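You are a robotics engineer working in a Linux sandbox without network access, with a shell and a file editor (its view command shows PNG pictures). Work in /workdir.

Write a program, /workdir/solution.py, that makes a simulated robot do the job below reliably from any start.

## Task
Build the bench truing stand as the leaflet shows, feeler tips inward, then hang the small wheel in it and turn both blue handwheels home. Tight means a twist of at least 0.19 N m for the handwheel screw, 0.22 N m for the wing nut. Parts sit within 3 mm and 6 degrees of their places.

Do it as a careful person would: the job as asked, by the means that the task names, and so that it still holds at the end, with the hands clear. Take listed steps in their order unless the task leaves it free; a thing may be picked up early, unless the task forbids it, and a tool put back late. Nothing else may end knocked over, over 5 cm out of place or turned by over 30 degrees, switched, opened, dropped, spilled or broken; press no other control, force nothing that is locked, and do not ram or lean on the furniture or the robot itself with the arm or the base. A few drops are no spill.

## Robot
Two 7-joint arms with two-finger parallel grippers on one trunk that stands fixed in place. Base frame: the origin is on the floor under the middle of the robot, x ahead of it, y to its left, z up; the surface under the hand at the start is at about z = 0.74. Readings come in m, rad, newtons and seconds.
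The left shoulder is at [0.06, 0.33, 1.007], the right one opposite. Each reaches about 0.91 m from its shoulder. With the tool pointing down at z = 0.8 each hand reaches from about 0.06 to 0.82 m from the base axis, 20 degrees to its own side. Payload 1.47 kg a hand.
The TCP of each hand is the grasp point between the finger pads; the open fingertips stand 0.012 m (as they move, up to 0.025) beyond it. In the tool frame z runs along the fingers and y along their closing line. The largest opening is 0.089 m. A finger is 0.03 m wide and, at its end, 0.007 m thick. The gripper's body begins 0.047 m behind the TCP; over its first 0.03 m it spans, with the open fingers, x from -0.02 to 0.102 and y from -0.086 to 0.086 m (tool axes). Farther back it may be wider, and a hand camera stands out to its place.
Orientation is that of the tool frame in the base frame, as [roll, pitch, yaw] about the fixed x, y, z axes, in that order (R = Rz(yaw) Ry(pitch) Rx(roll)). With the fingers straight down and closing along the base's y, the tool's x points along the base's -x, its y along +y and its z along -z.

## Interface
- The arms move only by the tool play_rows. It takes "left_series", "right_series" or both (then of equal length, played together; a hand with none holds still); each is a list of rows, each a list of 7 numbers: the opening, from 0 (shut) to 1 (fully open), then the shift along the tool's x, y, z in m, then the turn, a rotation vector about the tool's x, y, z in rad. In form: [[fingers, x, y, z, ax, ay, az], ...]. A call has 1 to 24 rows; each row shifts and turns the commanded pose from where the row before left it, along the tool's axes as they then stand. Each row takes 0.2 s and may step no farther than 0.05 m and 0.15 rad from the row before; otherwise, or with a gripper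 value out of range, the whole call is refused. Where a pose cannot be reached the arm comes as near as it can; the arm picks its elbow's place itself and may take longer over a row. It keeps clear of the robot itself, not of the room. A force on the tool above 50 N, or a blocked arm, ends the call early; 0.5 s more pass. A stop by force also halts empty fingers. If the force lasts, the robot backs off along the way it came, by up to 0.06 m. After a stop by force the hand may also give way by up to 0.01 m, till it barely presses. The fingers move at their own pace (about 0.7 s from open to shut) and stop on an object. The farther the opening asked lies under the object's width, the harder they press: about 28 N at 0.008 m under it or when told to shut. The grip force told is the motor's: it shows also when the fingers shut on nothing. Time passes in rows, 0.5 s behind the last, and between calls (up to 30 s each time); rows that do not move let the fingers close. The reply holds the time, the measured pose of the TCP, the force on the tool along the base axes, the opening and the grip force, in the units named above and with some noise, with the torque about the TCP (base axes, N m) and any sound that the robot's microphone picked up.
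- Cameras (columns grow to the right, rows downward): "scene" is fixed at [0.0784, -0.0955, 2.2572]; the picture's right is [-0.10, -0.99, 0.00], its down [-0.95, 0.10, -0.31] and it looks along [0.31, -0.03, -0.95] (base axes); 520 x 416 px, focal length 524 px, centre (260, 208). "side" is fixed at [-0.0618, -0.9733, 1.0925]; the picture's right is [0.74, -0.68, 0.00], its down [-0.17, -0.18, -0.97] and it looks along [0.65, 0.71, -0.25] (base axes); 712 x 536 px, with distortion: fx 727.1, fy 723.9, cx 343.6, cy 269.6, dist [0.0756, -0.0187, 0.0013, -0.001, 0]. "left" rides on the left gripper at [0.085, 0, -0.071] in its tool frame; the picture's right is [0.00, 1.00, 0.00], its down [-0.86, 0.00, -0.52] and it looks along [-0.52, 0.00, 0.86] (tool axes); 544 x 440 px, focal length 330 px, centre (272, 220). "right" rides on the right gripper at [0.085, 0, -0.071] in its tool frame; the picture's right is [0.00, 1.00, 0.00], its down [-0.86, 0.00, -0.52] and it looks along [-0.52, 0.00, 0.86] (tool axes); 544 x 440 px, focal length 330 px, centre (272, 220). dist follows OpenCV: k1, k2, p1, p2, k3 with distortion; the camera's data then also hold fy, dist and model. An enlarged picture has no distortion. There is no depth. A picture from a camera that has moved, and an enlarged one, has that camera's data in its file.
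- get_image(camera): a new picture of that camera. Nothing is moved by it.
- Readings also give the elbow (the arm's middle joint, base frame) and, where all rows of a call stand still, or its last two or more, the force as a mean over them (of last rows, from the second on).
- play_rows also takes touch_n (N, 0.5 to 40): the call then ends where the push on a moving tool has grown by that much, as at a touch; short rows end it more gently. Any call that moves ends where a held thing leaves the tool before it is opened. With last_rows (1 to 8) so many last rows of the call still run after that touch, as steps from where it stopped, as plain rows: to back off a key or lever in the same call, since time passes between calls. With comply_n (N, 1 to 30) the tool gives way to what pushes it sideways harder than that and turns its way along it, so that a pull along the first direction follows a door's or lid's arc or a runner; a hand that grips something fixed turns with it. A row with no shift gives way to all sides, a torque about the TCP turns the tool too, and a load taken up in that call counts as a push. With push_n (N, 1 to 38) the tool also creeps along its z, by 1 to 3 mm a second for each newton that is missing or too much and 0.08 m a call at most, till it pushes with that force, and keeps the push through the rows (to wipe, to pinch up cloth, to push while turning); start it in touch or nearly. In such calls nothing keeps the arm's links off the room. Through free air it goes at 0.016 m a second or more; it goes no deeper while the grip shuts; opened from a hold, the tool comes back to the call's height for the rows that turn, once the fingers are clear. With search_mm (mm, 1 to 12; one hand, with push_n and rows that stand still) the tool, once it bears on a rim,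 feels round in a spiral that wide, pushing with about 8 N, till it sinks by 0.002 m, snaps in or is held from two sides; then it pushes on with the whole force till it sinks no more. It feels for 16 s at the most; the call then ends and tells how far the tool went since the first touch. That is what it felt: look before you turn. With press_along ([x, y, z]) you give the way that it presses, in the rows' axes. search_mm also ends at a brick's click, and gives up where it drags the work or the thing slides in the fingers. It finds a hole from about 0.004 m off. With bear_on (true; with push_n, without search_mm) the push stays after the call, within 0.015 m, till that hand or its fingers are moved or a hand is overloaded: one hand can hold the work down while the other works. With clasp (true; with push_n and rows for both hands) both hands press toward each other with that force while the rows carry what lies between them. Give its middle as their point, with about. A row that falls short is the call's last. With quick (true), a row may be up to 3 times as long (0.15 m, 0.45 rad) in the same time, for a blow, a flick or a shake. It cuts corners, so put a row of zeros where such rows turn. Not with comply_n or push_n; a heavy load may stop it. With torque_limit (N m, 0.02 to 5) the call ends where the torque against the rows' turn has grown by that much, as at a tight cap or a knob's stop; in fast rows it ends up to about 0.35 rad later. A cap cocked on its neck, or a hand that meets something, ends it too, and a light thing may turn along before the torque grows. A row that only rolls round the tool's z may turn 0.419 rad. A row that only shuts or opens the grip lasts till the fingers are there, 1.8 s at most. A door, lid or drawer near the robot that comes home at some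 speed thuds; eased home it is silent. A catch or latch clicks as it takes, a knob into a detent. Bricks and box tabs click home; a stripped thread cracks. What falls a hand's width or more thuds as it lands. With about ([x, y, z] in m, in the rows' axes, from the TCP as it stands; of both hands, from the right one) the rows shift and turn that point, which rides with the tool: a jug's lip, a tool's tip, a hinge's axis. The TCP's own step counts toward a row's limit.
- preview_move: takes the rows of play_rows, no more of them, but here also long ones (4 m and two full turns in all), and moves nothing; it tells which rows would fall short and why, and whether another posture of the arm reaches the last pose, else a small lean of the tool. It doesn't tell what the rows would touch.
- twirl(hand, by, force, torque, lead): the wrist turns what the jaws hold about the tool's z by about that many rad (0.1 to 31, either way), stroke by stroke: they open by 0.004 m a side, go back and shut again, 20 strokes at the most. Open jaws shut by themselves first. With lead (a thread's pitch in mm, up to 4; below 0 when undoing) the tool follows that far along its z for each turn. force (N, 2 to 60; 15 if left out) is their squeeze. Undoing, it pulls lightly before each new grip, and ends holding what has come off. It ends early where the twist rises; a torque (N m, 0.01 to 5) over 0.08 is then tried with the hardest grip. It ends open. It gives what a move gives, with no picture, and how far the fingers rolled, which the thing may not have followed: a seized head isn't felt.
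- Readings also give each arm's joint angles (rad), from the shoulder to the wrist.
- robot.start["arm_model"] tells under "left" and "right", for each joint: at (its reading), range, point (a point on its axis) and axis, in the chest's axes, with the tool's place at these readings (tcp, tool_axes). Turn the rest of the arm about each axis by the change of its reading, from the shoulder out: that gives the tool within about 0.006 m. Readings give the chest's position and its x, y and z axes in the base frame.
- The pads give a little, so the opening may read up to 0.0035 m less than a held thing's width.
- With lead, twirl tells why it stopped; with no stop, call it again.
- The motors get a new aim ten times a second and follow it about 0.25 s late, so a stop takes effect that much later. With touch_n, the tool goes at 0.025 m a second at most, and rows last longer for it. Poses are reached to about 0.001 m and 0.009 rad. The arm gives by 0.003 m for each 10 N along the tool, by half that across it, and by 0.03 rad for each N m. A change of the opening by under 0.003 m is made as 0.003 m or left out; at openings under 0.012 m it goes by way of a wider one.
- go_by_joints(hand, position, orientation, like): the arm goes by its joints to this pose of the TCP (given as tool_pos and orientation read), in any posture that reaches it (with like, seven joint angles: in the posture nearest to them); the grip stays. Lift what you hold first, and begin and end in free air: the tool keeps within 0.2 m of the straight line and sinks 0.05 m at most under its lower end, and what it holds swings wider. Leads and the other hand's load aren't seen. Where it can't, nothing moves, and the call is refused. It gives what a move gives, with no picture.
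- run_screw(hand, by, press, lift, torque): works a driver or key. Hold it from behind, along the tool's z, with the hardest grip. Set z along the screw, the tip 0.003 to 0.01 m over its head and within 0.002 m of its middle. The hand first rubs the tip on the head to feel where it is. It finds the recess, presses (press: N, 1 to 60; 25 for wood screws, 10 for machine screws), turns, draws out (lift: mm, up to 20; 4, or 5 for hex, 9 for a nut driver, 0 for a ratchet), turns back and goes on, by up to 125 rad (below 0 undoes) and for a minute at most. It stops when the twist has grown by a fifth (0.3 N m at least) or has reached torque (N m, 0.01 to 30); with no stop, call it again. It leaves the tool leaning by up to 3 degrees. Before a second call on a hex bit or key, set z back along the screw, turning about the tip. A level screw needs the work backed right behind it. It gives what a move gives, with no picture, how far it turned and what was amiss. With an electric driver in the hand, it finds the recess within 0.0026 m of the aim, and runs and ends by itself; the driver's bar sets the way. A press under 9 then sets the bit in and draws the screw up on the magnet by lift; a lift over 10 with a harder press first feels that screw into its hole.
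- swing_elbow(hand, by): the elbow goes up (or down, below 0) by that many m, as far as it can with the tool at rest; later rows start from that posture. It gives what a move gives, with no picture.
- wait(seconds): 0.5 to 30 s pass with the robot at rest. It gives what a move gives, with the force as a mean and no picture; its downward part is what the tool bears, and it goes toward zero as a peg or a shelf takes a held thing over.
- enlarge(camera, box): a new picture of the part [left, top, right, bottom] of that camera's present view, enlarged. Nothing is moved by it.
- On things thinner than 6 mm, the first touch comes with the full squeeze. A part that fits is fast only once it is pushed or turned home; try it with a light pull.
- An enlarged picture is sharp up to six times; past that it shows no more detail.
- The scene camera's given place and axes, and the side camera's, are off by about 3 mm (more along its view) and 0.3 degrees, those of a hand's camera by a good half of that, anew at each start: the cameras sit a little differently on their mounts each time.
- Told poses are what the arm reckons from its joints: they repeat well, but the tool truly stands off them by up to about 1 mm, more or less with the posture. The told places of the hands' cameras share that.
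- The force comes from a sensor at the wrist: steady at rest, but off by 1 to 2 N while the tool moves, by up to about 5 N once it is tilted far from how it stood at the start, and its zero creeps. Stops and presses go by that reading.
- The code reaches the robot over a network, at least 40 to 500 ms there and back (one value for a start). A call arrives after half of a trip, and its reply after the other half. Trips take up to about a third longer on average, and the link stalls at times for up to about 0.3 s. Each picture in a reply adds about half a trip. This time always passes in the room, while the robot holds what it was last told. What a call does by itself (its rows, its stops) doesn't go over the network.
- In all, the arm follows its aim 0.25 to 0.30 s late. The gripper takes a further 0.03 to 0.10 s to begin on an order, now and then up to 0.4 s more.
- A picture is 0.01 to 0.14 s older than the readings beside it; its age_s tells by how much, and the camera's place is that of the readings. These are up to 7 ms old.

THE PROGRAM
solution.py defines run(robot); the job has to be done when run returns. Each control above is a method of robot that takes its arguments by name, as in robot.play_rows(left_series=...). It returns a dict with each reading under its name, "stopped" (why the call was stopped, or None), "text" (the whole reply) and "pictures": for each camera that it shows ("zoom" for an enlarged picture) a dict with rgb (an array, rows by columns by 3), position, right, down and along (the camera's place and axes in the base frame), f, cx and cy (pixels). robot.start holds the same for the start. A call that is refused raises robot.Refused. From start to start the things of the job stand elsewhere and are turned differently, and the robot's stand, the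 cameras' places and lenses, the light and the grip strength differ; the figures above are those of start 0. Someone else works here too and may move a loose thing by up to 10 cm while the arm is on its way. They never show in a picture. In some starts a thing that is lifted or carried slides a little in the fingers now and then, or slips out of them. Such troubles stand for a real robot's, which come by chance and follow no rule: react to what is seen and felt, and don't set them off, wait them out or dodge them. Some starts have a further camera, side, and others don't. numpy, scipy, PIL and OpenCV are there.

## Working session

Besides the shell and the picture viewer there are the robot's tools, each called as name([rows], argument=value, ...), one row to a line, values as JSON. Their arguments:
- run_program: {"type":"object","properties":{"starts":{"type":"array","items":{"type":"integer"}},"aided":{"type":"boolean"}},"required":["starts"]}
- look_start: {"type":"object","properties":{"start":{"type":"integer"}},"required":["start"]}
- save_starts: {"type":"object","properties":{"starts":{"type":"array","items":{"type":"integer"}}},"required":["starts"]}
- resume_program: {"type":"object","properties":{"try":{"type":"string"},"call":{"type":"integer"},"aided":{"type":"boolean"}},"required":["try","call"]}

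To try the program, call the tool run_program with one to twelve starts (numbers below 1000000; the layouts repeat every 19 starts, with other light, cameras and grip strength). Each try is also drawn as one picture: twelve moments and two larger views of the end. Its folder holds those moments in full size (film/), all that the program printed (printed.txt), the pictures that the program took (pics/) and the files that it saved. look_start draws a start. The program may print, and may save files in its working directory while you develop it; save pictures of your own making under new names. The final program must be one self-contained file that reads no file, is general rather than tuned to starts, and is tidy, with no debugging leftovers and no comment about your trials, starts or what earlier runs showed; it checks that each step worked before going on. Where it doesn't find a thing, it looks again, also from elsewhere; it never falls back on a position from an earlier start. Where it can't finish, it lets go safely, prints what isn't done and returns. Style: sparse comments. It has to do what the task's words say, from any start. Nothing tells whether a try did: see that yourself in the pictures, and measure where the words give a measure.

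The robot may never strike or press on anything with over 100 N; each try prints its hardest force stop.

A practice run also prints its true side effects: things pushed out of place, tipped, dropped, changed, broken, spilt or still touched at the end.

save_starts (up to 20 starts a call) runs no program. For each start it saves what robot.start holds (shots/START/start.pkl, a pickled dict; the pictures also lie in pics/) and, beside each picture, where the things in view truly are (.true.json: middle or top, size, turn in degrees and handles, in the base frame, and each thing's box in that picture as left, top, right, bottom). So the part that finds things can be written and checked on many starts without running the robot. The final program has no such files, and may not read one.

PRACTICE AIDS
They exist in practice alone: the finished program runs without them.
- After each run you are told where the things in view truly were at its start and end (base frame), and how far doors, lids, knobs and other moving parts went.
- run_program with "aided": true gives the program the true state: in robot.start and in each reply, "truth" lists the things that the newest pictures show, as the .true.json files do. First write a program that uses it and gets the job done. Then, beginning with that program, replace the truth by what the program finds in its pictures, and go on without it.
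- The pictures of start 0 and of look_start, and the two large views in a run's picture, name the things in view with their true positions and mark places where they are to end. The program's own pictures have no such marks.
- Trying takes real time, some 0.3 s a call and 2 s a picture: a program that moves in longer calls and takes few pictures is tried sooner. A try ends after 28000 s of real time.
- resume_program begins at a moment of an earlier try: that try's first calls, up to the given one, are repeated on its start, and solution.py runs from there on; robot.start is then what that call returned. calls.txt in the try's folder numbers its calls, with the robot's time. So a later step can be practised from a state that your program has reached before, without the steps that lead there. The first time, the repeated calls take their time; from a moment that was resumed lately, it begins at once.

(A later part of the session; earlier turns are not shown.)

```bash
cd /workdir; cat src/a_head.py src/f_arm.py
```

```text
"""Builds the bench truing stand, hangs the wheel in it and turns the handwheels home.

Lengths are in mm and poses are 4x4 matrices in the base frame; only the robot's own calls use metres.
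"""
import itertools
from collections import Counter, deque, namedtuple
from contextlib import suppress
from functools import partial

import cv2
import numpy as np
from scipy import fft
from scipy.sparse.csgraph import dijkstra
from scipy.spatial.transform import Rotation

TABLE = 740.0
X, Y, Z = np.eye(3)
PI = np.pi
rad = np.radians
dice = np.random.default_rng(1)


class Trouble(Exception):
    """A step did not work."""


class Slipped(Trouble):
    """A held thing has left the fingers."""


class Stuck(Trouble):
    """A held thing does not come off the stand again."""


# ---------------------------------------------------------------- poses

def unit(v):
    v = np.asarray(v, float)
    return v / max(np.linalg.norm(v), 1e-9)


def norm(v):
    return float(np.linalg.norm(v))


def pose(p=(0, 0, 0), R=None):
    T = np.eye(4)
    T[:3, 3] = p
    if R is not None:
        T[:3, :3] = R
    return T


def shift(x=0.0, y=0.0, z=0.0):
    return pose((x, y, z))


def turn(axis, angle=1.0):
    return pose(R=Rotation.from_rotvec(np.asarray(axis, float) * angle).as_matrix())


def level(x, y, z, yaw):
    return shift(x, y, z) @ turn(Z, yaw)


def frame(p, z, x):
    z = unit(z)
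    x = unit(np.asarray(x) - z * np.dot(x, z))
    return pose(p, np.column_stack([x, np.cross(z, x), z]))


def inv(T):
    return pose(-T[:3, :3].T @ T[:3, 3], T[:3, :3].T)


def apply(T, P):
    return np.asarray(P, float) @ T[:3, :3].T + T[:3, 3]


def rotvec(R):
    return Rotation.from_matrix(R[:3, :3]).as_rotvec()


def yaw_of(v):
    return float(np.arctan2(v[1], v[0]))


def heading(yaw):
    return np.array([np.cos(yaw), np.sin(yaw), 0.0])


def wrap(a, period=2 * PI):
    return (a + period / 2) % period - period / 2


def angle(a, b):
    return float(np.arccos(np.clip(np.dot(unit(a), unit(b)), -1, 1)))


def moved(T, d):
    return pose(T[:3, 3] + d, T[:3, :3])


def turned(T, rv, point):
    return pose(point) @ turn(rv) @ pose(-np.asarray(point)) @ T


def scatter(shifts, turns, count=4000):
    """Random motions, small and large, with at most these spreads along and about the axes."""
    T, size = np.tile(np.eye(4), (count, 1, 1)), dice.uniform(0, 1, (2, count, 1))
    T[:, :3, :3] = Rotation.from_rotvec(size[0] * dice.normal(0, turns, (count, 3))).as_matrix()
    T[:, :3, 3] = size[1] * dice.normal(0, shifts, (count, 3))
    return T


def apart(A, B):
    return norm(A[:3, 3] - B[:3, 3]), norm(rotvec(A[:3, :3].T @ B[:3, :3]))

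# ---------------------------------------------------------------- the arms

GIVE = 0.45  # mm for each newton on the tool


def link_hull(points):
    """Boxes round the forearm and the wrist."""
    a, b = points[:, [3, 5]], points[:, [5, 6]]
    z = (b - a) / np.linalg.norm(b - a, axis=2, keepdims=True)
    x = np.cross(z, Z) + 1e-6
    x /= np.linalg.norm(x, axis=2, keepdims=True)
    hull = np.tile(np.eye(4), (len(points), 2, 1, 1))
    hull[:, :, :3] = np.stack([70 * x, 50 * np.cross(z, x), (b - a) / 2 + 40 * z, (a + b) / 2], 3)
    return hull


def aimed(eye, target, up):
    """The tool pose whose camera stands at `eye` and looks at `target`."""
    along = np.asarray(target, float) - eye
    return frame(eye, along, np.cross(along, up)) @ inv(MOUNT)


class Arm:
    def __init__(self, robot, side, readings):
        self.robot, self.side, self.readings = robot, side, readings
        chest = pose(1000 * np.array(readings['chest position']), np.array(readings['chest axes']).T)
        self.chain = Chain(readings['arm_model'][side], chest)
        self.lens, self.bias = robot.start['pictures'][side], np.zeros(3)
        self.bias = (camera_of(self.lens) - self.pose @ MOUNT)[:3, 3]
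        self.aim, self.opening, self.tare = self.pose, self.gap, self.force
        self.mount, self.white = MOUNT, np.ones(3)
        self.held, self.grip, self.width = None, np.eye(4), 0.0
        outward = np.sign(self.chain.shoulder[1])
        self.berth = frame((330, 500 * outward, 1110), -Z, (1, outward, 0))
        self.parked = False

    def read(self, name):
        return np.array(self.readings[f'{self.side}_{name}'], float)

    @property
    def pose(self):
        R = Rotation.from_euler('xyz', self.read('orientation')).as_matrix()
        return pose(1000 * self.read('tool_pos') + self.bias, R)

    @property
    def gap(self):
        return 1000 * float(self.read('finger_gap'))

    @property
    def joints(self):
        return self.read('joint angles')

    @property
    def force(self):
        return self.read('wrist_force')

    @property
    def twist(self):
        return -float(self.read('moment') @ self.pose[:3, 2])

    @property
    def hull(self):
        points = self.chain.forward(self.joints[None])[2]
        return np.concatenate([self.pose @ hand_hull(self.gap), link_hull(points)[0]])

    def call(self, name, **arguments):
        try:
            reply = getattr(self.robot, name)(**arguments)
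        except self.robot.Refused as refusal:
            raise Trouble(f'the robot refused a move ({refusal})')
        self.readings.update(reply)
        return reply

    def rows(self, path, gaps):
        steps = [inv(a) @ b for a, b in zip([self.aim, *path], path)]
        return [[float(np.clip(g / WIDEST, 0, 1)), *(s[:3, 3] / 1000).tolist(), *rotvec(s).tolist()]
                for s, g in zip(steps, gaps)]

    def play(self, path, gap=None, push=None, **options):
        """One row for each pose, if need be under a steady push; gives the reason if the arm stopped early."""
        gaps = np.broadcast_to(self.opening if gap is None else gap, len(path))
        if push is not None:
            along = unit(push)
            options.update(push_n=norm(push) + max(-float(self.tare @ along), 0), press_along=(along @ self.aim[:3, :3]).tolist())
        for i in range(0, len(path), 24):
            part = path[i:i + 24]
            stopped = self.call('play_rows', **{self.side + '_series': self.rows(part, gaps[i:])}, **options)['stopped']
            self.opening = float(gaps[i + len(part) - 1])
            self.arrive(part[-1], stopped)
            if stopped:
                return stopped
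        if push is not None:
            self.aim = moved(self.abreast(self.aim, along), GIVE * push)
        return None

    def take(self, thing):
        self.held, self.grip, self.width = thing, inv(self.pose) @ thing.pose, self.gap

    def abreast(self, T, along):
        """The pose T, shifted along that direction to where the tool is."""
        return moved(T, along * (along @ (self.pose - T)[:3, 3]))

    def arrive(self, goal, stopped):
        """Notes where the motors now aim, and checks that the hand still holds what it held."""
        thing = self.held
        if stopped:
            goal = self.pose if 'measured' in stopped else self.abreast(goal, unit((goal - self.aim)[:3, 3]))
        self.aim = goal
        if thing and self.opening < self.width - 1 and self.gap < 0.65 * self.opening + 0.35 * self.width:
            self.held = None
            if thing.seat is None:
                thing.pose, thing.known = self.pose @ self.grip, False
            raise Slipped(f'the {thing.kind.name} has left the fingers')

    def line(self, goal, pace=30.0, spin=0.14):
        off, twist = apart(self.aim, goal)
        n = int(max(off / pace, twist / spin)) + 1
        return list(glide(self.aim, goal, np.arange(1, n + 1) / n))

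    def move(self, goal, pace=30.0, gap=None):
        self.confirm(goal, self.play(self.line(goal, pace), gap))

    def confirm(self, goal, stopped):
        if stopped or apart(self.pose, goal)[0] > 15:
            raise Trouble(f'the {self.side} arm did not arrive ({stopped})')

    def touch(self, goal, force=3.0, pace=2.0):
        """Creeps toward the goal; tells whether it met something, twice at the same place."""
        for attempt in range(5):
            before, stopped = self.pose, self.play(self.line(goal, pace, 0.03), touch_n=force)
            if not stopped:
                return False
            if 'limit' in stopped or attempt and apart(before, self.pose)[0] < 0.6:
                break
        return True

    def feel(self, along, force=6.0, width=2.5):
        """Feels round for a hole and presses into it."""
        if not self.play([self.aim] * 2, push=force * along, search_mm=width):
            self.aim = moved(self.pose, GIVE * (self.tare - self.force))
            self.move(self.pose)

    def probe(self, along):
        """Taps round about with the held thing till it slips into its hole."""
        start, across = moved(self.pose, -3 * along), frame(along, along, Z)[:3, :2]
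        for offset in np.vstack([circle(1.4, 3), circle(1.8, 3, phase=PI), circle(3.2, 7)]):
            self.move(moved(self.pose, along * (along @ (start - self.pose)[:3, 3])), 5)
            self.settle(moved(start, across @ offset))
            self.touch(moved(self.aim, 10 * along), 4, 1.5)
            if along @ (self.pose - start)[:3, 3] > 7:
                return

    def wiggle(self, along, point, swing, force=4.0):
        """Presses while it turns to and fro round that line."""
        path = [turned(self.aim, along * swing * np.sin(a), point) for a in np.linspace(0, 2 * PI, 17)[1:]]
        self.play(path, push=force * along)

    def roll(self, by, step=0.4, lead=0.0, **options):
        """Turns about the tool's z, following a thread of that lead; gives how far it came and why it stopped."""
        start, angles = self.aim, np.linspace(0, by, int(abs(by) / step) + 2)[1:]
        stopped = self.play([start @ turn(Z, a) @ shift(z=lead * a / (2 * PI)) for a in angles], **options)
        return by / 2 + wrap(rotvec(inv(start) @ self.pose)[2] - by / 2), stopped

    def holds_back(self, along):
        """Tells by a light pull whether the held thing is fast."""
        start = self.abreast(self.aim, along)
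        self.touch(moved(start, 5 * along), 3, 0.7)
        return along @ (self.pose - start)[:3, 3] < 2.5

    def set_gap(self, gap):
        self.play([self.aim], gap)

    def settle(self, goal, within=0.4):
        """Goes to a goal in free air and takes out what the joints lag behind."""
        for _ in range(3):
            off, twist = apart(self.pose, goal)
            if off < within and twist < 0.006:
                break
            self.aim = self.pose
            self.move(goal, 10)

    def rooms(self, tools, gap, fixed, load=(), points=None):
        """The room left round each box of the hand, of what it carries and of the arm, for each tool pose."""
        hull = np.concatenate([hand_hull(gap), load]) if len(load) else hand_hull(gap)
        moving = tools[:, None] @ hull
        if points is not None:
            moving = np.concatenate([moving, link_hull(points)], 1)
        return room(moving, fixed)

    def clearance(self, tools, gap, fixed, points=None):
        return self.rooms(tools, gap, fixed, points=points).min(1)

    def exits(self, T, count):
        """Poses that lead away from T: straight up, straight back, and up with the wrist tipped toward the shoulder."""
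        inward = unit((self.chain.shoulder - T[:3, 3]) * (1, 1, 0))
        exits = [moved(T, far * way) for way in (Z, -T[:3, 2]) for far in (30, 60, 110, 170, 250)]
        for far in np.geomspace(30, 350, count):
            tipped = turned(T, np.cross(Z, inward) * dice.uniform(-0.2, 1) * far / 350, T[:3, 3])
            exits.append(moved(tipped, far * unit(Z + 0.4 * inward + dice.normal(0, 0.5, 3))))
        return exits

    def route(self, goal, fixed, count):
        """Postures that lead to the goal by free, straight moves of the joints; none if it finds no way."""
        load = self.grip @ self.held.kind.hull if self.held else ()
        lane = [pose((340, y, 1120), self.berth[:3, :3]) for y in range(-450, 451, 150)]
        Q, strain, _ = self.chain.solve(np.array([goal, *self.exits(self.aim, count), *self.exits(goal, count), *lane]))
        if not np.isfinite(strain[0]):
            raise Trouble(f'the {self.side} arm does not reach so far')
        Q[-len(lane):, 6] = (self.joints[6] + Q[0, 6]) / 2
        Q = np.vstack([self.joints, np.clip(Q[np.isfinite(strain)], *self.chain.limits.T)])
        ends, _, points = self.chain.forward(Q[:2])
        given = self.rooms(ends, self.gap, fixed, load, points) - 1.5

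        def risk(Q):
            tools, _, points = self.chain.forward(Q)
            far = np.linalg.norm((tools[:, None, :3, 3] - ends[:, :3, 3]) * (1, 1, 0.2), axis=2)
            wanted = np.minimum((given + 0.2 * np.maximum(far - 20, 0)[..., None]).min(1), 38)
            free = self.rooms(tools, self.gap, fixed, load, points)
            tight = np.max(np.maximum(wanted - free, 0) / (np.abs(free) + 2), 1)
            return np.where(free.min(1) < np.minimum(wanted.min(1), 5), np.inf, 3 * tight)

        risks = risk(Q)
        Q, risks = Q[risks < 20], risks[risks < 20]
        cost = 0.7 + np.linalg.norm((Q[:, None] - Q) * (1, 1, 1, 1, 0.6, 0.6, 0.3), axis=2)
        risks, tested, fresh = np.maximum(risks[:, None], risks), np.full(cost.shape, np.inf), np.ones(cost.shape, bool)
        for share in 0.5, 0.2, 0.8:
            for pairs in np.array_split(np.argwhere(np.triu((risks < 20) & (cost > 1.1))), len(Q) ** 2 // 600 + 1):
                i, j = pairs.T
                risks[i, j] = risks[j, i] = np.maximum(risks[i, j], risk(Q[i] + share * (Q[j] - Q[i])))
        bound = cost + risks
        for attempt in range(600):
            way = cheapest_way(bound)
            legs = [leg for leg in zip(way, way[1:]) if fresh[leg]]
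            if not legs or attempt > 80 and cheapest_way(tested):
                break
            i, j = leg = legs[-(attempt % 2)]
            steps = int(np.abs(Q[j] - Q[i]) @ (60, 70, 30, 55, 30, 40, 16)) + 4
            fresh[leg], tested[leg] = False, cost[leg] + risk(np.linspace(Q[i], Q[j], steps)).max()
            bound[leg] = tested[leg]
        return Q[cheapest_way(tested)]

    def hop(self, goal, joints, splits=2):
        try:
            stopped = self.call('go_by_joints', hand=self.side, position=((goal[:3, 3] - self.bias) / 1000).tolist(),
                                orientation=Rotation.from_matrix(goal[:3, :3]).as_euler('xyz').tolist(),
                                like=joints.tolist())['stopped']
        except Trouble:
            if not splits:
                raise
            half = (self.joints + joints) / 2
            self.hop(self.chain.forward(half[None])[0][0], half, splits - 1)
            return self.hop(goal, joints, splits - 1)
        self.arrive(goal, stopped)
        self.confirm(goal, stopped)
        self.tare = self.force

    def back_off(self, fixed):
        """Draws the empty hand straight away from whatever is still beside or between its fingers."""
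        def free(T):
            return min(self.clearance(T[None], gap, fixed)[0] for gap in (0, self.opening))

        for far, way in itertools.product((20, 40, 60), (-self.aim[:3, 2], Z)) if free(self.aim) < 5 else ():
            goal = moved(self.aim, far * way)
            room_left = self.clearance(glide(self.aim, goal, np.linspace(0, 1, 7)), self.opening, fixed)
            if free(goal) > 8 and room_left.min() > min(room_left[0], 3) - 1 and np.isfinite(self.chain.solve(goal[None])[1][0]):
                note('back off', far, way, free(self.aim))
                return self.move(goal, 12)

    def travel(self, goal, fixed, gap=None):
        """Goes round the fixed boxes to the goal, in hops that bow but little."""
        if not self.held and apart(self.aim, goal)[0] > 30:
            self.back_off(fixed)
        if gap is not None and gap < self.opening - 1:
            self.set_gap(gap)
        if max(apart(self.aim, goal)) > 0.01:
            Q = self.route(goal, fixed, 20)
            Q = Q if len(Q) else self.route(goal, fixed, 90)
            if not len(Q):
                raise Trouble(f'the {self.side} arm finds no free way')
            postures = []
            for a, b in zip(Q, Q[1:]):
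                p = self.chain.forward(np.linspace(a, b, 9))[0][:, :3, 3]
                bow = np.linalg.norm(p - np.linspace(p[0], p[-1], 9), axis=1).max()
                postures += list(np.linspace(a, b, int(max(np.sqrt(bow / 45), np.abs(b - a).max() / 2.4)) + 2)[1:])
            for T, q in zip([*self.chain.forward(np.array(postures))[0][:-1], goal], postures):
                self.hop(T, q)
        if gap is not None and gap > self.opening + 1:
            self.set_gap(gap)

    def picture(self):
        return self.robot.get_image(camera=self.side)['pictures'][self.side]

    def view(self, picture, gap=None):
        return View(picture, self.side, self.mount, self.white, self.gap if gap is None else gap)

    def look(self, point=None, span=0.0):
        """A picture; with a point, enlarged so that it shows about `span` round it."""
        if point is None:
            return self.view(self.picture())
        q, lens = apply(inv(self.pose @ self.mount), point), self.lens
        size, scale = np.array(lens['rgb'].shape[1::-1]), lens['f'] / max(q[2], 1)
        half = size / 2 * np.clip(2 * span * scale / size[1], 1 / 6, 1)
        middle = np.clip((lens['cx'], lens['cy']) + scale * q[:2], half, size - half)
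        part = np.r_[middle - half, middle + half].round().astype(int).tolist()
        return self.view(self.robot.enlarge(camera=self.side, box=part)['pictures']['zoom'])
```

```bash
cd /workdir; sed -n 1,340p src/i_job.py
```

```text
# ---------------------------------------------------------------- looking round

UNSEEN = np.array([block(150, 1200, -1200, 1200, 0, 970), block(560, 1200, -1200, 1200, 0, 1020),
                   block(720, 1200, -1200, 1200, 0, 2000)])
ROUNDS = [[((400, -500), (400, -480)), ((470, 30), (490, 0)), ((520, 270), (580, 290)), ((410, 420), (410, 390)),
           ((540, -200), (600, -240)), ((420, -270), (400, -290)), ((560, -450), (620, -460))],
          [((480, -580), (520, -480)), ((450, -100), (480, -260)), ((560, -320), (700, -330)),
           ((450, 160), (480, 330)), ((520, 520), (580, 440))]]
PATCHES = [np.array((x, y, TABLE)) for x in (340, 500, 640) for y in range(-540, 541, 180)]


class Scouting:
    """Moves the arms about the bench and finds things with their cameras."""

    def __init__(self, robot):
        readings = dict(robot.start)
        self.arms = [Arm(robot, side, readings) for side in ('left', 'right')]
        self.bench = Bench()
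        self.sides = deque([(10, 110), (10, -110), (-170, 0), (-50, 0)])

    def other(self, arm):
        return self.arms[arm is self.arms[0]]

    def obstacles(self, arm):
        return np.concatenate([self.bench.hull(*(a.held for a in self.arms)), self.other(arm).hull])

    def park(self, arm):
        if not arm.parked:
            arm.travel(arm.berth, self.obstacles(arm))
            arm.parked = True

    def go(self, arm, goal, gap=None):
        self.park(self.other(arm))
        arm.parked = False
        arm.travel(goal, self.obstacles(arm), gap)

    def overview(self, stations):
        """Pictures of the bench from high above, each with the arm that took it."""
        pictures = []
        for eye, target in stations:
            arm, eye = self.arms[eye[1] < 0], np.r_[eye, 1200.0]
            arm = self.other(arm) if arm.held else arm
            goal = aimed(eye, (*target, TABLE), eye - arm.chain.shoulder)
            try:
                if self.bench.all(BASE) and self.bench.all(LEAFLET):
                    self.go(arm, goal, WIDEST)
                else:
                    arm.travel(goal, np.concatenate([UNSEEN, self.other(arm).hull]), WIDEST)
            except Trouble:
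                continue
            pictures.append((arm, arm.picture()))
        return pictures

    def seat_cameras(self, views):
        mounts = adjust(self.bench.things, views, {arm.side: MOUNT for arm in self.arms})
        for arm in self.arms:
            arm.mount = mounts[arm.side]

    def take_stock(self):
        bench, pictures = self.bench, [(arm, arm.lens) for arm in self.arms]
        for stations in ROUNDS:
            pictures += self.overview(stations)
            for arm in self.arms:
                arm.white, arm.mount = white_of([p for a, p in pictures if a is arm]), MOUNT
            views = [arm.view(p) for arm, p in pictures]
            self.seat_cameras(views)
            bench.find_large(views)
            views = [arm.view(p) for arm, p in pictures]
            self.seat_cameras(views)
            bench.find_rest(views)
            bench.find_back(views)
            missing = [kind.name for kind, count in KIT.items() if len(bench.all(kind)) < count]
            note('stock', missing, bench.back, [(t.kind.name[:3], *t.middle.round().astype(int).tolist()) for t in bench.things])
            if not missing:
                return
        if not bench.all(BASE):
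            raise Trouble('the base is nowhere to be seen')

    def spy(self, point, radius):
        """Views of the surroundings of a point, from one side after another."""
        point = np.r_[point[:2], TABLE + 10]
        self.sides.rotate()
        for aside in self.sides:
            for rise, arm in itertools.product((0, 90, 180), sorted(self.arms, key=lambda a: norm(a.chain.shoulder - point))):
                eye = point + (*aside, min(270 + 1.6 * radius, 450) + rise)
                goal = aimed(eye, point, eye - arm.chain.shoulder)[None]
                if not arm.held and np.isfinite(arm.chain.solve(goal)[1][0]) and arm.clearance(goal, WIDEST, self.bench.hull())[0] > 25:
                    try:
                        self.go(arm, goal[0], WIDEST)
                    except Trouble:
                        continue
                    yield arm.look(point, 125 + radius)
                    break

    def relocate(self, arm, thing):
        """Looks closely at where the thing should be; tells whether it is there."""
        kind, bench = thing.kind, self.bench
        view = arm.look(thing.middle, kind.shape.radius + 12)

        def fitted(guess):
            return bench.refine(kind, in_phase(kind, guess, [view], bench.shapes(thing)), [view], thing)

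        support, T = fitted(thing.pose)
        note('relocate', kind.name, support, (kind.nearest(T, thing.pose) - thing.pose)[:3, 3], np.degrees(apart(kind.nearest(T, thing.pose), thing.pose)[1]),
             show=(view, [(kind.shape, T)]))
        if support < kind.seen + 0.13:
            for U in bench.search(kind, [view], thing, around=thing.middle, span=kind.shape.radius, least=0.25):
                if kind is FEELER and U[2, 2] > 0.9:
                    U = min((U @ spin for spin in spins(4)), key=lambda V: apart(V, thing.pose)[1])
                support, T = max((support, T), fitted(U), key=lambda c: c[0])
            note('searched', support, (T - thing.pose)[:3, 3], show=(view, [(kind.shape, T)]))
        if support > kind.seen:
            thing.pose = T if kind.round else kind.nearest(T, thing.pose)
        return support > kind.seen

    def review(self, stations):
        """Looks over the bench again, and searches for whatever is no longer where it was."""
        bench, views = self.bench, [arm.view(p) for arm, p in self.overview(stations)]
        for thing in [t for t in bench.things if views and t.seat is None and t.kind in KIT and t.kind is not LEAFLET]:
            kind = thing.kind
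            if thing in [arm.held for arm in self.arms] or thing.known and kind.shape.radius < 38:
                continue
            support, T = bench.refine(kind, thing.pose, views, thing) if thing.known else (0.0, None)
            found = bench.search(kind, views, thing, least=max(support + 0.08, kind.seen))
            found += [T] * bool(support > kind.seen and not kind.alike(T, thing.pose, 3, 0.03))
            note('review', kind.name, support, [apply(T, kind.shape.middle).round() for T in found])
            if found:
                bench.place(thing, found[0])

    def search_near(self, thing, point, sides):
        kind, bench, views = thing.kind, self.bench, []
        for view in itertools.islice(self.spy(point, kind.shape.radius), sides):
            views.append(view)
            found = (kind is not WASHER and bench.search(kind, views, thing)
                     or bench.search(kind, views[-1:], thing, around=point, span=130))
            note('seek', kind.name, point.round(), [(apply(T, kind.shape.middle).round(), T[2, :3]) for T in found], show=(view, [(kind.shape, T) for T in found]))
            if found:
                return bench.place(thing, found[0])

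    def seek(self, thing):
        """Finds a thing that is not where it was thought to be, looking farther and farther afield."""
        last = thing.middle
        steps = [partial(self.search_near, thing, last, 4), *(partial(self.review, stations) for stations in ROUNDS)]
        if thing.at_home:
            steps.insert(0, steps.pop(1))
        if thing.kind.shape.radius < 45:
            steps += [partial(self.search_near, thing, p, 1) for p in sorted(PATCHES, key=lambda p: norm(p - last))]
        for step in steps:
            step()
            if thing.known:
                return
        raise Trouble(f'the {thing.kind.name} is nowhere to be seen')


# ---------------------------------------------------------------- handling

STAND_SEEN = 0.25


class Handling(Scouting):
    """Takes things and sets them down."""

    def pick(self, thing, take):
        """Takes the thing and lifts it; False if it turns out to lie otherwise than planned for."""
        arm, grip, kind = take.arm, take.grip, thing.kind
        before, rolled = kind.plain(thing.pose), kind.rolled(thing.pose)
        self.go(arm, take.hover, grip.width + grip.slack)
        thing.known = self.relocate(arm, thing)
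        after = kind.nearest(kind.plain(thing.pose), before)
        tool, fixed = after @ inv(before) @ take.tool, self.bench.hull(thing)
        as_planned = kind.alike(after, before, 8, 0.2) and not (grip.cornered and kind.rolled(thing.pose) > rolled)
        if not thing.known or not as_planned or arm.clearance(tool[None], arm.opening, fixed)[0] < 0:
            return False
        arm.move(moved(tool, (grip.depth + 6) * unit(take.back)), 15)
        arm.settle(arm.aim, 0.6)
        low = 0 < bottom(tool @ hand_hull(grip.width)) - apply(thing.pose, kind.shape.corners)[:, 2].min() < 1.8
        if not arm.touch(tool, 4):
            arm.settle(tool)
        elif apart(arm.pose, tool)[0] > 2:
            note('blocked', (arm.pose - tool)[:3, 3])
            return self.miss(thing, take)
        grounded = low and kind is not BAR and arm.touch(moved(tool, -6 * Z), 2, 0.8)
        arm.play([moved(arm.aim, 0.6 * grounded * Z)], max(grip.width - (16 if kind is NUT else 10), 0))
        note('gripped', kind.name, arm.gap, (arm.pose - tool)[:3, 3], arm.force)
        if not -min(4, 0.7 * grip.width) < arm.gap - grip.width < 2.5:
            if kind is NUT and grounded and grip.width - 4 > arm.gap > 12:
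                self.tow(thing, take)
            return self.miss(thing, take)
        if kind is FEELER and thing.pose[2, 2] > 0.9 and not self.see_tip(arm, thing):
            thing.pose = thing.pose @ turn(Z, PI)
            return self.miss(thing, take)
        thing.missed = []
        arm.take(thing)
        arm.grip[1, 3] = inv(grip.pose)[1, 3]
        arm.move(moved(arm.aim, kind.lift * Z), 10)
        return True

    def miss(self, thing, take):
        """Backs off from a thing that is not as the fingers sought it."""
        arm, grip = take.arm, take.grip
        thing.missed.append((grip.width, grip.depth))
        if thing.kind is FEELER and thing.pose[2, 2] > 0.9 and len(thing.missed) % 2 == 0:
            thing.pose = thing.pose @ turn(Z, PI / 2)
        arm.set_gap(grip.width + grip.slack)
        arm.move(take.hover, 15)
        return False

    def tow(self, thing, take):
        """Slides a thing that is badly caught to where more grips reach it."""
        arm, gap = take.arm, take.grip.width + take.grip.slack
        for way in ways_out(self.bench, thing)[:6] if arm.gap > arm.opening + 1 else ():
            path = np.array([*glide(arm.aim, moved(arm.aim, way), np.linspace(0, 1, 6)), moved(take.hover, way)])
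            if (arm.clearance(displaced(path, 5 * Z), gap, self.bench.hull(thing)).min() > 0
                    and np.isfinite(arm.chain.solve(path)[1]).all()):
                note('tow', way)
                arm.move(moved(arm.aim, way + Z), 5)
                thing.pose, take.tool = moved(thing.pose, way), moved(take.tool, way)
                return

    def drag(self, thing):
        """Draws a thing that cannot be gripped where it lies into the open; False if there is no way to."""
        for stance, way in drags(self.arms, self.bench, thing):
            arm, before = stance.arm, thing.middle
            try:
                self.go(arm, stance.hover, 0)
            except Trouble:
                continue
            thing.known = self.relocate(arm, thing)
            if thing.known and norm(thing.middle - before) < 8:
                tool = moved(stance.tool, thing.middle - before)
                arm.move(moved(tool, 10 * unit(stance.back)), 12)
                arm.settle(moved(tool, 5 * Z))
                arm.touch(moved(tool, -6 * Z), 2.5, 1.5)
                note('drag', way, (arm.pose - tool)[:3, 3])
                arm.play(arm.line(moved(arm.aim, way), 3), push=-4 * Z)
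                arm.move(moved(stance.hover, way), 12)
                thing.pose, thing.missed = moved(thing.pose, way), []
                thing.known = self.relocate(arm, thing)
            return True
        return False

    def see_tip(self, arm, thing):
        """Tells by its red face whether the gripped feeler's tip points as thought."""
        view = arm.look(apply(thing.pose, 50 * Z), 30)
        side = np.sign(apply(inv(thing.pose), view.eye)[0])
        red = share_of('red', view, apply(thing.pose, [(side * 4.8, y, 61) for y in (-1, 0, 1)]))
        note('tip', side, red, show=(view, [(FEELER.shape, thing.pose)]))
        return (red > 0.5) != (side > 0)

    def see_held(self, arm, view):
        """Sees how the held thing sits in the fingers; it may have slid or swung."""
        thing, kind, radius = arm.held, arm.held.kind, arm.held.kind.shape.radius
        others, pads = self.bench.shapes(thing), view.tool @ shift(z=tip(arm.gap) - 6)
        T, parts = in_phase(kind, view.tool @ arm.grip, [view], others), [(kind.shape, np.eye(4))]

        def fitted(U, spread, axes, favour):
            U, support = fit(parts, U, [view], spread, others, (3, 2, 1.2, 0.8, 0.5, 0.4), axes)
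            filled = fill(kind.shape, U, T, view) if kind.shape.colour in VIVID else 0
            if kind is NUT and arm.gap < 6:  # seen edge-on, it shows too few edges to go by
                aside = (U - T)[:3, 3] @ pads[:3, 0]
                return favour + 0.2 * support + 3 * filled - 0.15 * ramp(abs(aside + 0.5), 1, 2.2), U
            return favour + support + 0.5 * filled, U

        slips = scatter((4, 0, 4), np.clip(45 / radius, 0.3, 0.7) * np.array((0.4, 1, 0.15)))
        slips[:, :3, 3] -= dice.uniform(0, min(radius, SLIDE), (len(slips), 1)) * pads[2, :3] * (1, 0, 1)
        swung = shortlist(parts, T, pads @ slips @ inv(pads) @ T, view, others, np.clip(radius / 60, 0.5, 1.5), 10)
        plumb = frame(pads[:3, 3], -Z, np.cross(pads[:3, 1], -Z))
        fits = [fitted(T, (1.5, 0.5, 0.2, 0.006, 0.006, 0.015), pads, 0.15),
                *(fitted(moved(T, -d * Z), (0.7, 0.5, 2, 0.02, 0.02, 0.02), plumb, 0.07)
                  for d in np.arange(0, min(radius, SLIDE) + 1, 3.6)),
                *(fitted(U, (2, 0.5, 2, 0.03, 0.05, 0.03), pads, 0) for U in (T, *swung))]
        thing.pose = kind.nearest(max(fits, key=lambda c: c[0])[1], view.tool @ arm.grip)
        change = inv(pads) @ thing.pose @ inv(view.tool @ arm.grip) @ pads
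        note('held', fits[0][0], max(c[0] for c in fits[1:]), change[:3, 3], np.degrees(rotvec(change)))
        arm.grip = inv(view.tool) @ thing.pose

    def see_stand(self, view, point):
        """Fits the base and what is mounted on it to a close view; gives how well they fit."""
        bench, mounted = self.bench, [t for t in self.bench.things if t.seat is not None]
        parts = [(BASE.shape, np.eye(4)), *POST_SHAPES, *((t.kind.shape, t.seat) for t in mounted)]
        B = level(*bench.base.pose[:2, 3], TABLE, yaw_of(bench.base.pose[:3, 0]))
        others = bench.shapes(bench.base, *mounted)

        def fitted(T, reaches):
            return fit(parts, level(*T[:2, 3], TABLE, yaw_of(T[:3, 0])), [view], (2, 2, 0.7, 0.001, 0.001, 0.004),
                       others, reaches, pose(point))

        shoved = pose(point) @ scatter((20, 20, 0), (0, 0, 0.08)) @ pose(-point) @ B
        tries = [fitted(T, (3, 2, 1.2, 0.8)) for T in (B, *shortlist(parts, B, shoved, view, others, 1.0, 6))]
        T = max(tries, key=lambda c: c[1] - 0.07 * ramp(norm(apply(c[0] @ inv(B), point) - point), 1, 8))[0]
        T, support = fitted(T, (1.5, 1.2, 0.8, 0.6, 0.5, 0.4))
        note('stand', support, apply(T @ inv(B), point) - point, np.degrees(rotvec(T @ inv(B)))[2])
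        if support > STAND_SEEN:
            bench.move_stand(T)
        return support

    def release(self, stance):
        arm = stance.arm
        if arm.held:
            arm.held.pose, arm.held = arm.pose @ arm.grip, None
        arm.set_gap(stance.grip.width + stance.grip.slack)
        arm.play(arm.line(moved(arm.aim, stance.back), 12))

    def set_down(self, thing, put, place):
        arm, kind = put.arm, thing.kind
        self.go(arm, moved(put.tool, kind.lift * Z))
        view = arm.look(apply(arm.pose @ arm.grip, kind.shape.middle), kind.shape.radius + 25)
        self.see_held(arm, view)
        wanted = put.tool @ inv(put.grip.pose)
        wanted = kind.nearest(wanted, put.tool @ arm.grip)

        def posed(share):
            tool = turned(put.tool, share * rotvec(wanted @ inv(put.tool @ arm.grip)), put.tool[:3, 3])
            T = tool @ arm.grip
            drop = apply(wanted, kind.shape.corners)[:, 2].min() - apply(T, kind.shape.corners)[:, 2].min()
            return moved(tool, np.r_[(apply(wanted, kind.centre) - apply(T, kind.centre))[:2], drop])

        tools = np.array([posed(share) for share in (1, 0.7, 0.4, 0)])
        free = arm.clearance(tools, arm.gap + put.grip.slack, self.bench.hull(thing))
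        tool = tools[np.argmax(np.minimum(free, -0.5))]
        if place[2, 3] < TABLE + 15 if kind is FEELER else kind.stored and kind.alike(place, thing.home, 3, 0.1):
            arm.settle(moved(tool, kind.lift * Z))
            if arm.touch(moved(tool, 4 * Z), 2.5, 3):
                arm.feel(-Z, 4, 4)
        else:
            arm.move(moved(tool, (SLIDE + 4) * Z), 12)
            arm.touch(moved(tool, 5 * Z), 3, 4)
        met = arm.touch(moved(arm.aim, ((tool - arm.aim)[2, 3] - 2.5) * Z), 2.5, 1.2)
        note('set down', met, free, (arm.pose - tool)[:3, 3], arm.force, show=(view, [(kind.shape, thing.pose)]))
        self.release(put)
        thing.pose = place
        thing.known = self.relocate(arm, thing)

    def put_aside(self, arm):
        """Sets the held thing down wherever its present seat in the fingers allows."""
        thing, kind = arm.held, arm.held.kind
        grip, places = Grip(inv(arm.grip), arm.width, 0, 0, False, 10), [thing.home, *rest_places(self.bench, thing)]
        puts = Options(arm, kind, places, self.bench.hull(thing), kind.lift * Z, sway=kind.sway, grips=[grip])
        n = puts.cost[:, 0].argmin()
        if not np.isfinite(puts.cost[n, 0]):
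```

```bash
cd /workdir; sed -n 341,670p src/i_job.py
```

```text
            raise Trouble(f'there is no place to set the {kind.name} down')
        self.set_down(thing, puts.stance(n, 0), places[n])


# ---------------------------------------------------------------- the job

class Job(Handling):
    def __init__(self, robot):
        super().__init__(robot)
        self.sites, self.failures = sites(), 0

    def ends(self, site, thing):
        """Each arm's options for holding the thing at the site."""
        B, kind = self.bench.base.pose, site.kind
        if kind is NUT:
            return [Spin(arm, kind, B @ site.seat, self.bench.hull(thing)) for arm in self.arms]
        way, use = (site.entry + 10 + SLIDE * site.axis[2]) * B[:3, :3] @ site.axis, [g.mounts for g in kind.grips]
        ends = [Options(arm, kind, [B @ site.seat], self.bench.hull(thing), way, use) for arm in self.arms]
        for options in ends:
            sight = apply(B @ site.seat, site.focus) - (options.tools @ MOUNT)[..., :3, 3]
            options.all += 3 * (1 - np.abs(sight @ unit(way)) / np.linalg.norm(sight, axis=-1)) * site.axis[2]
        return ends

    def choose(self, site):
        """The thing to fetch for a site, the options for mounting it, and the next carry; None to look again."""
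        kind, bench, goal = site.kind, self.bench, (self.bench.base.pose @ site.seat)[:3, 3]
        if not bench.loose(kind):
            bench.things.append(Thing(kind, pose(goal)))
            bench.things[-1].known = False
        for thing in bench.loose(kind):
            if not thing.known:
                self.seek(thing)
        for thing in sorted(bench.loose(kind), key=lambda t: norm(t.middle - goal) + 500 * t.at_home):
            ends = self.ends(site, thing)
            carry = plan(self.arms, bench, thing, np.array([o.cost[0] for o in ends]), 3 * max(self.failures - 1, 0))
            if (not carry or len(thing.missed) > 2) and (kind is NUT or not thing.at_home) and self.drag(thing):
                return None
            if carry:
                return thing, ends, *carry
        for thing in bench.loose(kind):
            thing.known = False
        raise Trouble(f'no hand can bring the {kind.name} to its place')

    def fetch(self, site):
        """Takes a thing in a grip that suits the site; gives the stance for mounting it."""
        for thing, ends, take, put, place in filter(None, (self.choose(site) for _ in range(10))):
            note('plan', thing.kind.name, take.arm.side, thing.kind.grips.index(take.grip), put is None)
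            if self.pick(thing, take):
                if put is None:
                    return ends[self.arms.index(take.arm)].stance(0, thing.kind.grips.index(take.grip))
                self.set_down(thing, put, place)
        raise Trouble(f'the {site.kind.name} cannot be taken')

    def line_up(self, site, arm, seat, height):
        """Brings the held thing before its site by sight; gives the tool's pose with the thing at its seat."""
        bench = self.bench
        for spare in (SLIDE * site.axis[2], 0, 0, 0, 0):
            before = bench.base.pose @ seat @ inv(arm.grip)
            axis = bench.base.pose[:3, :3] @ site.axis
            self.go(arm, moved(before, (height + 6.5 + spare) * axis))
            point = apply(arm.pose @ arm.grip, site.focus)
            view = arm.look(point, site.span)
            self.see_held(arm, view)
            if self.see_stand(view, point) < STAND_SEEN:
                self.review(ROUNDS[0][1:5])
            tool = bench.base.pose @ seat @ inv(arm.grip)
            note('aim', (tool - before)[:3, 3], show=(view, bench.shapes()))
            if arm.clearance(tool[None], arm.gap + 4, bench.hull(arm.held))[0] < -1.5:
                break
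            if not spare and not arm.parked and np.all(np.less(apart(before, tool), (5, 0.06))):
                arm.move(moved(tool, height * axis), 10)
                arm.settle(moved(tool, height * axis), 0.3)
                return tool
        raise Trouble(f'the {site.kind.name} cannot be lined up with its place')

    def insert(self, site, arm, seat):
        """Lines the held thing up and slides it in as far as it goes."""
        def left():
            return np.dot((arm.pose - tool)[:3, 3], axis)

        def push():
            arm.touch(moved(arm.aim, -(left() + site.beyond) * axis), 3, 1.5)

        for _ in range(3):
            tool = self.line_up(site, arm, seat, site.entry + 2.5)
            axis = self.bench.base.pose[:3, :3] @ site.axis
            push()
            note('in', left(), (arm.pose - tool)[:3, 3], arm.force)
            if left() > site.entry - 4 and site.kind is SCREW:
                arm.probe(-axis)
                push()
                note('probed', left(), (arm.pose - tool)[:3, 3], arm.force)
            elif left() > site.entry - 4:
                arm.feel(-axis, 5, 4)
                note('felt', left(), (arm.pose - tool)[:3, 3], arm.force)
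            if 2.5 < left() < site.entry - 4:
                arm.wiggle(-axis, (tool @ arm.grip)[:3, 3], 0.04)
                push()
                note('wiggled', left(), (arm.pose - tool)[:3, 3], arm.force)
            if left() < max(4.5, 0.4 * site.entry * site.axis[2]):
                return
            if arm.touch(moved(arm.aim, (site.entry + 6 - left()) * axis), 12, 4):
                raise Stuck(f'the {site.kind.name} is jammed')
        raise Trouble(f'the {site.kind.name} does not go in')

    def start_nut(self, site, arm, seat):
        """Sets the held nut on its stud and gives it a first half turn; gives the tool's pose at the stud's top."""
        for attempt in range(5):
            tool = self.line_up(site, arm, seat, 3.5)
            arm.touch(moved(tool, -5 * Z), 2.5, 1.0)
            if attempt and (tool - arm.pose)[2, 3] < 1.2:
                arm.feel(-Z, 4)
            came = arm.roll(PI, 0.2, push=-4 * Z, torque_limit=0.15)[0]
            note('started', (arm.pose - tool)[:3, 3], arm.force, arm.twist)
            if (tool - arm.pose)[2, 3] > 1.0 and came > PI - 0.1 and arm.holds_back(Z):
                return tool
            arm.roll(-came)
            if arm.holds_back(Z):
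                raise Stuck('the wing nut is on its thread')
            arm.move(moved(arm.aim, 6 * Z), 2)
        raise Trouble('the wing nut does not take the thread')

    def regrip(self, arm, start, stroke):
        """Lets go, rolls back to the start of the stroke and takes hold again; gives the idle twist."""
        grip, clear = arm.held.kind.grips[0], arm.held.kind.thread.clear
        gap, high = grip.width + grip.slack, start @ shift(z=-clear)
        arm.play([arm.aim, *([arm.aim @ shift(z=-clear / 2), arm.aim @ shift(z=-clear)] if clear else [])], gap)
        idle, path = arm.twist, arm.line(high @ turn(Z, stroke))
        path += [high @ turn(Z, a) for a in np.linspace(stroke, 0, int(stroke / 0.41) + 2)[1:]]
        path += [high, start @ shift(z=-clear / 2), start, start, start] if clear else [start, start]
        if arm.play(path, [gap] * (len(path) - 1) + [max(grip.width - 14, 0)]) or not -3 < arm.gap - grip.width < 3:
            raise Trouble(f'the {arm.held.kind.name} is not where it was')
        return idle

    def run_home(self, arm, top, stroke, roll, idle=0.0):
        """Turns the held thing, which is on its thread, till it is tight.

        `top` is the tool's pose at the thread's beginning and a stroke's start, `roll` how far it has come from that.
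        """
        thread, axis = arm.held.kind.thread, top[:3, 2]
        start, taken, snug = pose(arm.pose[:3, 3], top[:3, :3]), arm.pose, 0
        for _ in range(90):
            if roll > stroke - 0.04:
                chord = (arm.pose - taken)[:3, 3]
                pivot = (taken - top)[:3, 3] + (chord + np.cross(axis, chord) / np.tan(stroke / 2)) / 2
                off = np.clip(pivot @ top[:3, :2], -2.5, 2.5) - (start - top)[:3, 3] @ top[:3, :2]
                start = start @ shift(*np.clip(off, -1, 1))
                roll, idle, taken = 0.0, self.regrip(arm, start, stroke), arm.pose
            left = thread.travel - (start - top)[:3, 3] @ axis
            near, begun = left < 1.5 + thread.lead * stroke / (2 * PI), left < thread.travel - 2
            if snug:
                came, stopped = arm.roll(0.05, 0.03)
            elif begun:
                came, stopped = arm.roll(stroke - roll, 0.15 if near else 0.4, thread.lead, torque_limit=0.13)
            else:
                came, stopped = arm.roll(stroke - roll, 0.22, push=4 * axis, torque_limit=0.13)
            roll += came
            start = moved(start, thread.lead * came / (2 * PI) * axis) if begun else arm.abreast(start, axis)
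            note('stroke', roll, left, (inv(start) @ arm.pose)[:3, 3], arm.force @ start[:3, :3], '%.3f' % (arm.twist - idle), arm.gap, bool(stopped))
            if arm.twist - idle > thread.twist and left < 3.5:
                return
            if arm.twist - idle > thread.twist or left < -4:
                break
            snug = 3 if stopped or arm.twist - idle > 0.12 else max(snug - 1, 0)
        raise Trouble(f'the {arm.held.kind.name} does not come tight')

    def see_mounted(self, arm, site):
        """Gives the pose in which the site's thing is seen, or None if it is not at its seat."""
        bench, thing, kind, seat = self.bench, site.thing, site.kind, site.thing.seat
        thing.pose, thing.seat, thing.known = bench.base.pose @ seat, None, True
        point = thing.middle if kind.thread else apply(thing.pose, site.focus) + 10 * Z
        view = arm.look(point, site.span)
        self.see_stand(view, point)
        thing.pose, thing.seat, others = bench.base.pose @ seat, seat, bench.shapes(thing)
        guesses, spread, axes = [thing.pose], (3, 3, 3, 0.03, 0.03, 0.1), None
        if kind.thread:
            spread, axes = (0.7, 0.7, 3, 0.06, 0.06, 0.1), thing.pose @ shift(z=kind.thread.pivot)
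            loose = axes @ scatter((0.7, 0.7, 6), (0.12, 0.12, 0)) @ dice.choice(spins(98), 4000) @ inv(axes) @ thing.pose
            guesses += shortlist([(kind.shape, np.eye(4))], thing.pose, loose, view, others, 0.6, 12)
        T, support = fit_kind(kind, guesses, [view], spread, others, (3, 2, 1.3, 0.9, 0.6), axes)
        aside = norm(np.cross(apply(T, kind.shape.middle) - thing.middle, unit(thing.middle - view.eye)))
        shown = coverage(kind.shape, T, [view], [open_part(view, (), kind.shape.colour)]) * bool(kind.thread)
        note('mounted', support, aside, shown, (T - thing.pose)[:3, 3], np.degrees(angle(T[:3, 2], thing.pose[:3, 2])), show=(view, others + [(kind.shape, T)]))
        return T if shown > 0.5 or support > site.seen and aside < site.play else None

    def lose(self, site):
        site.thing.seat, site.thing.known, site.thing = None, False, None
        raise Trouble(f'the {site.kind.name} is not at its place')

    def tamp(self, stance, tool):
        """Presses a washer that has caught on its stud down with the fingertips."""
        arm = stance.arm
        arm.move(moved(tool, 18 * Z), 10, 13)
        arm.settle(arm.aim)
        arm.touch(moved(tool, -1.5 * Z), 4, 1.5)
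        note('tamped', (arm.pose - tool)[:3, 3], arm.force)
        arm.move(moved(tool, 18 * Z), 10)
        self.release(stance)

    def tighten(self, site):
        """Takes hold of a thing that is on its thread or in its bore, and turns it home."""
        thing, kind, bench, grip = site.thing, site.kind, self.bench, site.kind.grips[0]
        spin = min((Spin(arm, kind, bench.base.pose @ site.seat, bench.hull(thing)) for arm in self.arms),
                   key=lambda s: s.least)
        if not np.isfinite(spin.least):
            raise Trouble(f'no hand has room to turn the {kind.name}')
        arm, stance = spin.arm, spin.stance()
        note('spin', arm.side, spin.least, spin.stroke)
        self.go(arm, stance.hover, grip.width + grip.slack)
        T = self.see_mounted(arm, site)
        if T is None:
            self.lose(site)
        top = frame((bench.base.pose @ site.seat @ grip.pose)[:3, 3], stance.tool[:3, 2], stance.tool[:3, 0])
        sunk = np.clip((T @ grip.pose - top)[:3, 3] @ top[:3, 2], -5, kind.thread.travel)
        roll = rotvec(inv(top) @ T @ grip.pose)[2] % PI * (kind is NUT)
        straight = top @ turn(Z, roll) @ shift(z=sunk)
        sag = np.cross(top[:3, 2], (T @ grip.pose)[:3, 2])
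        tool = turned(straight, sag * (kind is SCREW and norm(sag) > 0.04), apply(T, kind.thread.pivot * Z))
        arm.move(tool @ shift(z=-14), 12)
        arm.settle(arm.aim)
        if not arm.touch(tool, 4):
            arm.settle(tool)
        idle = arm.twist
        arm.set_gap(max(grip.width - 14, 0))
        note('gripped', arm.gap, sunk, roll, (inv(tool) @ arm.pose)[:3, 3], arm.force @ top[:3, :3], arm.twist - idle, arm.joints)
        if not -3 < arm.gap - grip.width < 3:
            raise Trouble(f'the {kind.name} is not between the fingers')
        arm.take(thing)
        arm.move(straight, 5)
        self.run_home(arm, top, spin.stroke, roll, idle)
        self.leave_tight(site, stance)

    def leave_tight(self, site, stance):
        held = inv(self.bench.base.pose) @ stance.arm.pose @ stance.arm.grip
        self.release(stance)
        site.thing.seat = frame(site.seat[:3, 3] - site.kind.thread.travel * site.axis, site.seat[:3, 2], held[:3, 0])
        self.bench.move_stand(self.bench.base.pose)
        site.done = True

    def mount(self, site):
        stance, bench, kind = self.fetch(site), self.bench, site.kind
        arm, thing = stance.arm, stance.arm.held
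        seat = kind.nearest(inv(bench.base.pose) @ stance.tool @ inv(stance.grip.pose),
                            inv(bench.base.pose) @ stance.tool @ arm.grip)
        try:
            if kind is NUT:
                top = self.start_nut(site, arm, seat)
                site.thing, thing.seat = thing, moved(seat, -6 * Z)
                self.run_home(arm, top, PI, PI)
                return self.leave_tight(site, stance)
            self.insert(site, arm, seat)
        except Stuck:
            note('stuck', arm.force)
        except Slipped:
            if site.thing or norm((thing.pose - bench.base.pose @ seat)[:3, 3]) > site.entry + 12:
                raise
        tool = arm.pose
        self.release(stance)
        site.thing, thing.seat = thing, moved(seat, -site.drop * Z)
        if kind.thread:
            return self.tighten(site)
        T = self.see_mounted(arm, site)
        if T is None and kind is WASHER:
            self.tamp(stance, pose((bench.base.pose @ seat @ inv(arm.grip))[:3, 3], tool[:3, :3]))
            T = self.see_mounted(arm, site)
        if T is None:
            self.lose(site)
        if kind is WASHER:
            sight = unit(T[:3, 3] - (arm.pose @ arm.mount)[:3, 3])
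            off = (T - thing.pose)[:3, 3] - sight * (T - thing.pose)[2, 3] / sight[2]
            thing.seat = moved(thing.seat, np.clip(off, -0.8, 0.8) @ bench.base.pose[:3, :3])
        site.done = True

    def recover(self):
        """Empties the hands after a step has gone wrong."""
        for arm in self.arms:
            if apart(arm.aim, arm.pose)[0] > 3:
                arm.move(arm.pose, 10)
            if arm.held and arm.held.seat is None:
                self.put_aside(arm)
            elif arm.held or arm.gap < 10:
                arm.held = None
                arm.set_gap(arm.gap + 11)

    def work(self):
        if not self.bench.things:
            self.take_stock()
        for site in self.sites:
            if not site.done:
                checkpoint(self, site)
            for self.failures in itertools.count():
                if site.done:
                    break
                try:
                    self.recover()
                    (self.tighten if site.thing else self.mount)(site)
                except (Trouble, ValueError) as trouble:
                    note('TROUBLE', trouble if isinstance(trouble, Trouble) else traceback.format_exc())
                    checkpoint(self, 'trouble')
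                    if self.failures == 9:
                        raise Trouble(trouble)

    def withdraw(self):
        """Ends with empty hands, clear of the work."""
        for arm in sorted(self.arms, key=lambda a: a.parked):
            with suppress(Trouble):
                self.recover()
            with suppress(Trouble):
                if arm.held:
                    arm.touch(moved(arm.aim, (TABLE - arm.aim[2, 3]) * Z), 3, 5)
                    self.release(Stance(arm, Grip(arm.grip, arm.gap, 0, 0, False, 12), arm.aim, HOVER * Z))
            with suppress(Trouble):
                self.park(arm)


def run(robot):
    job = Job(robot)
    try:
        job.work()
    except Trouble as trouble:
        print(f'Stopped: {trouble}.')
    finally:
        job.withdraw()
    undone = Counter(site.kind.name for site in job.sites if not site.done)
    print('Not done: ' + ', '.join(f'{n} x {name}' for name, n in undone.items()) if undone else
          'The stand is built, the wheel hangs in it and both handwheels are home.')
```

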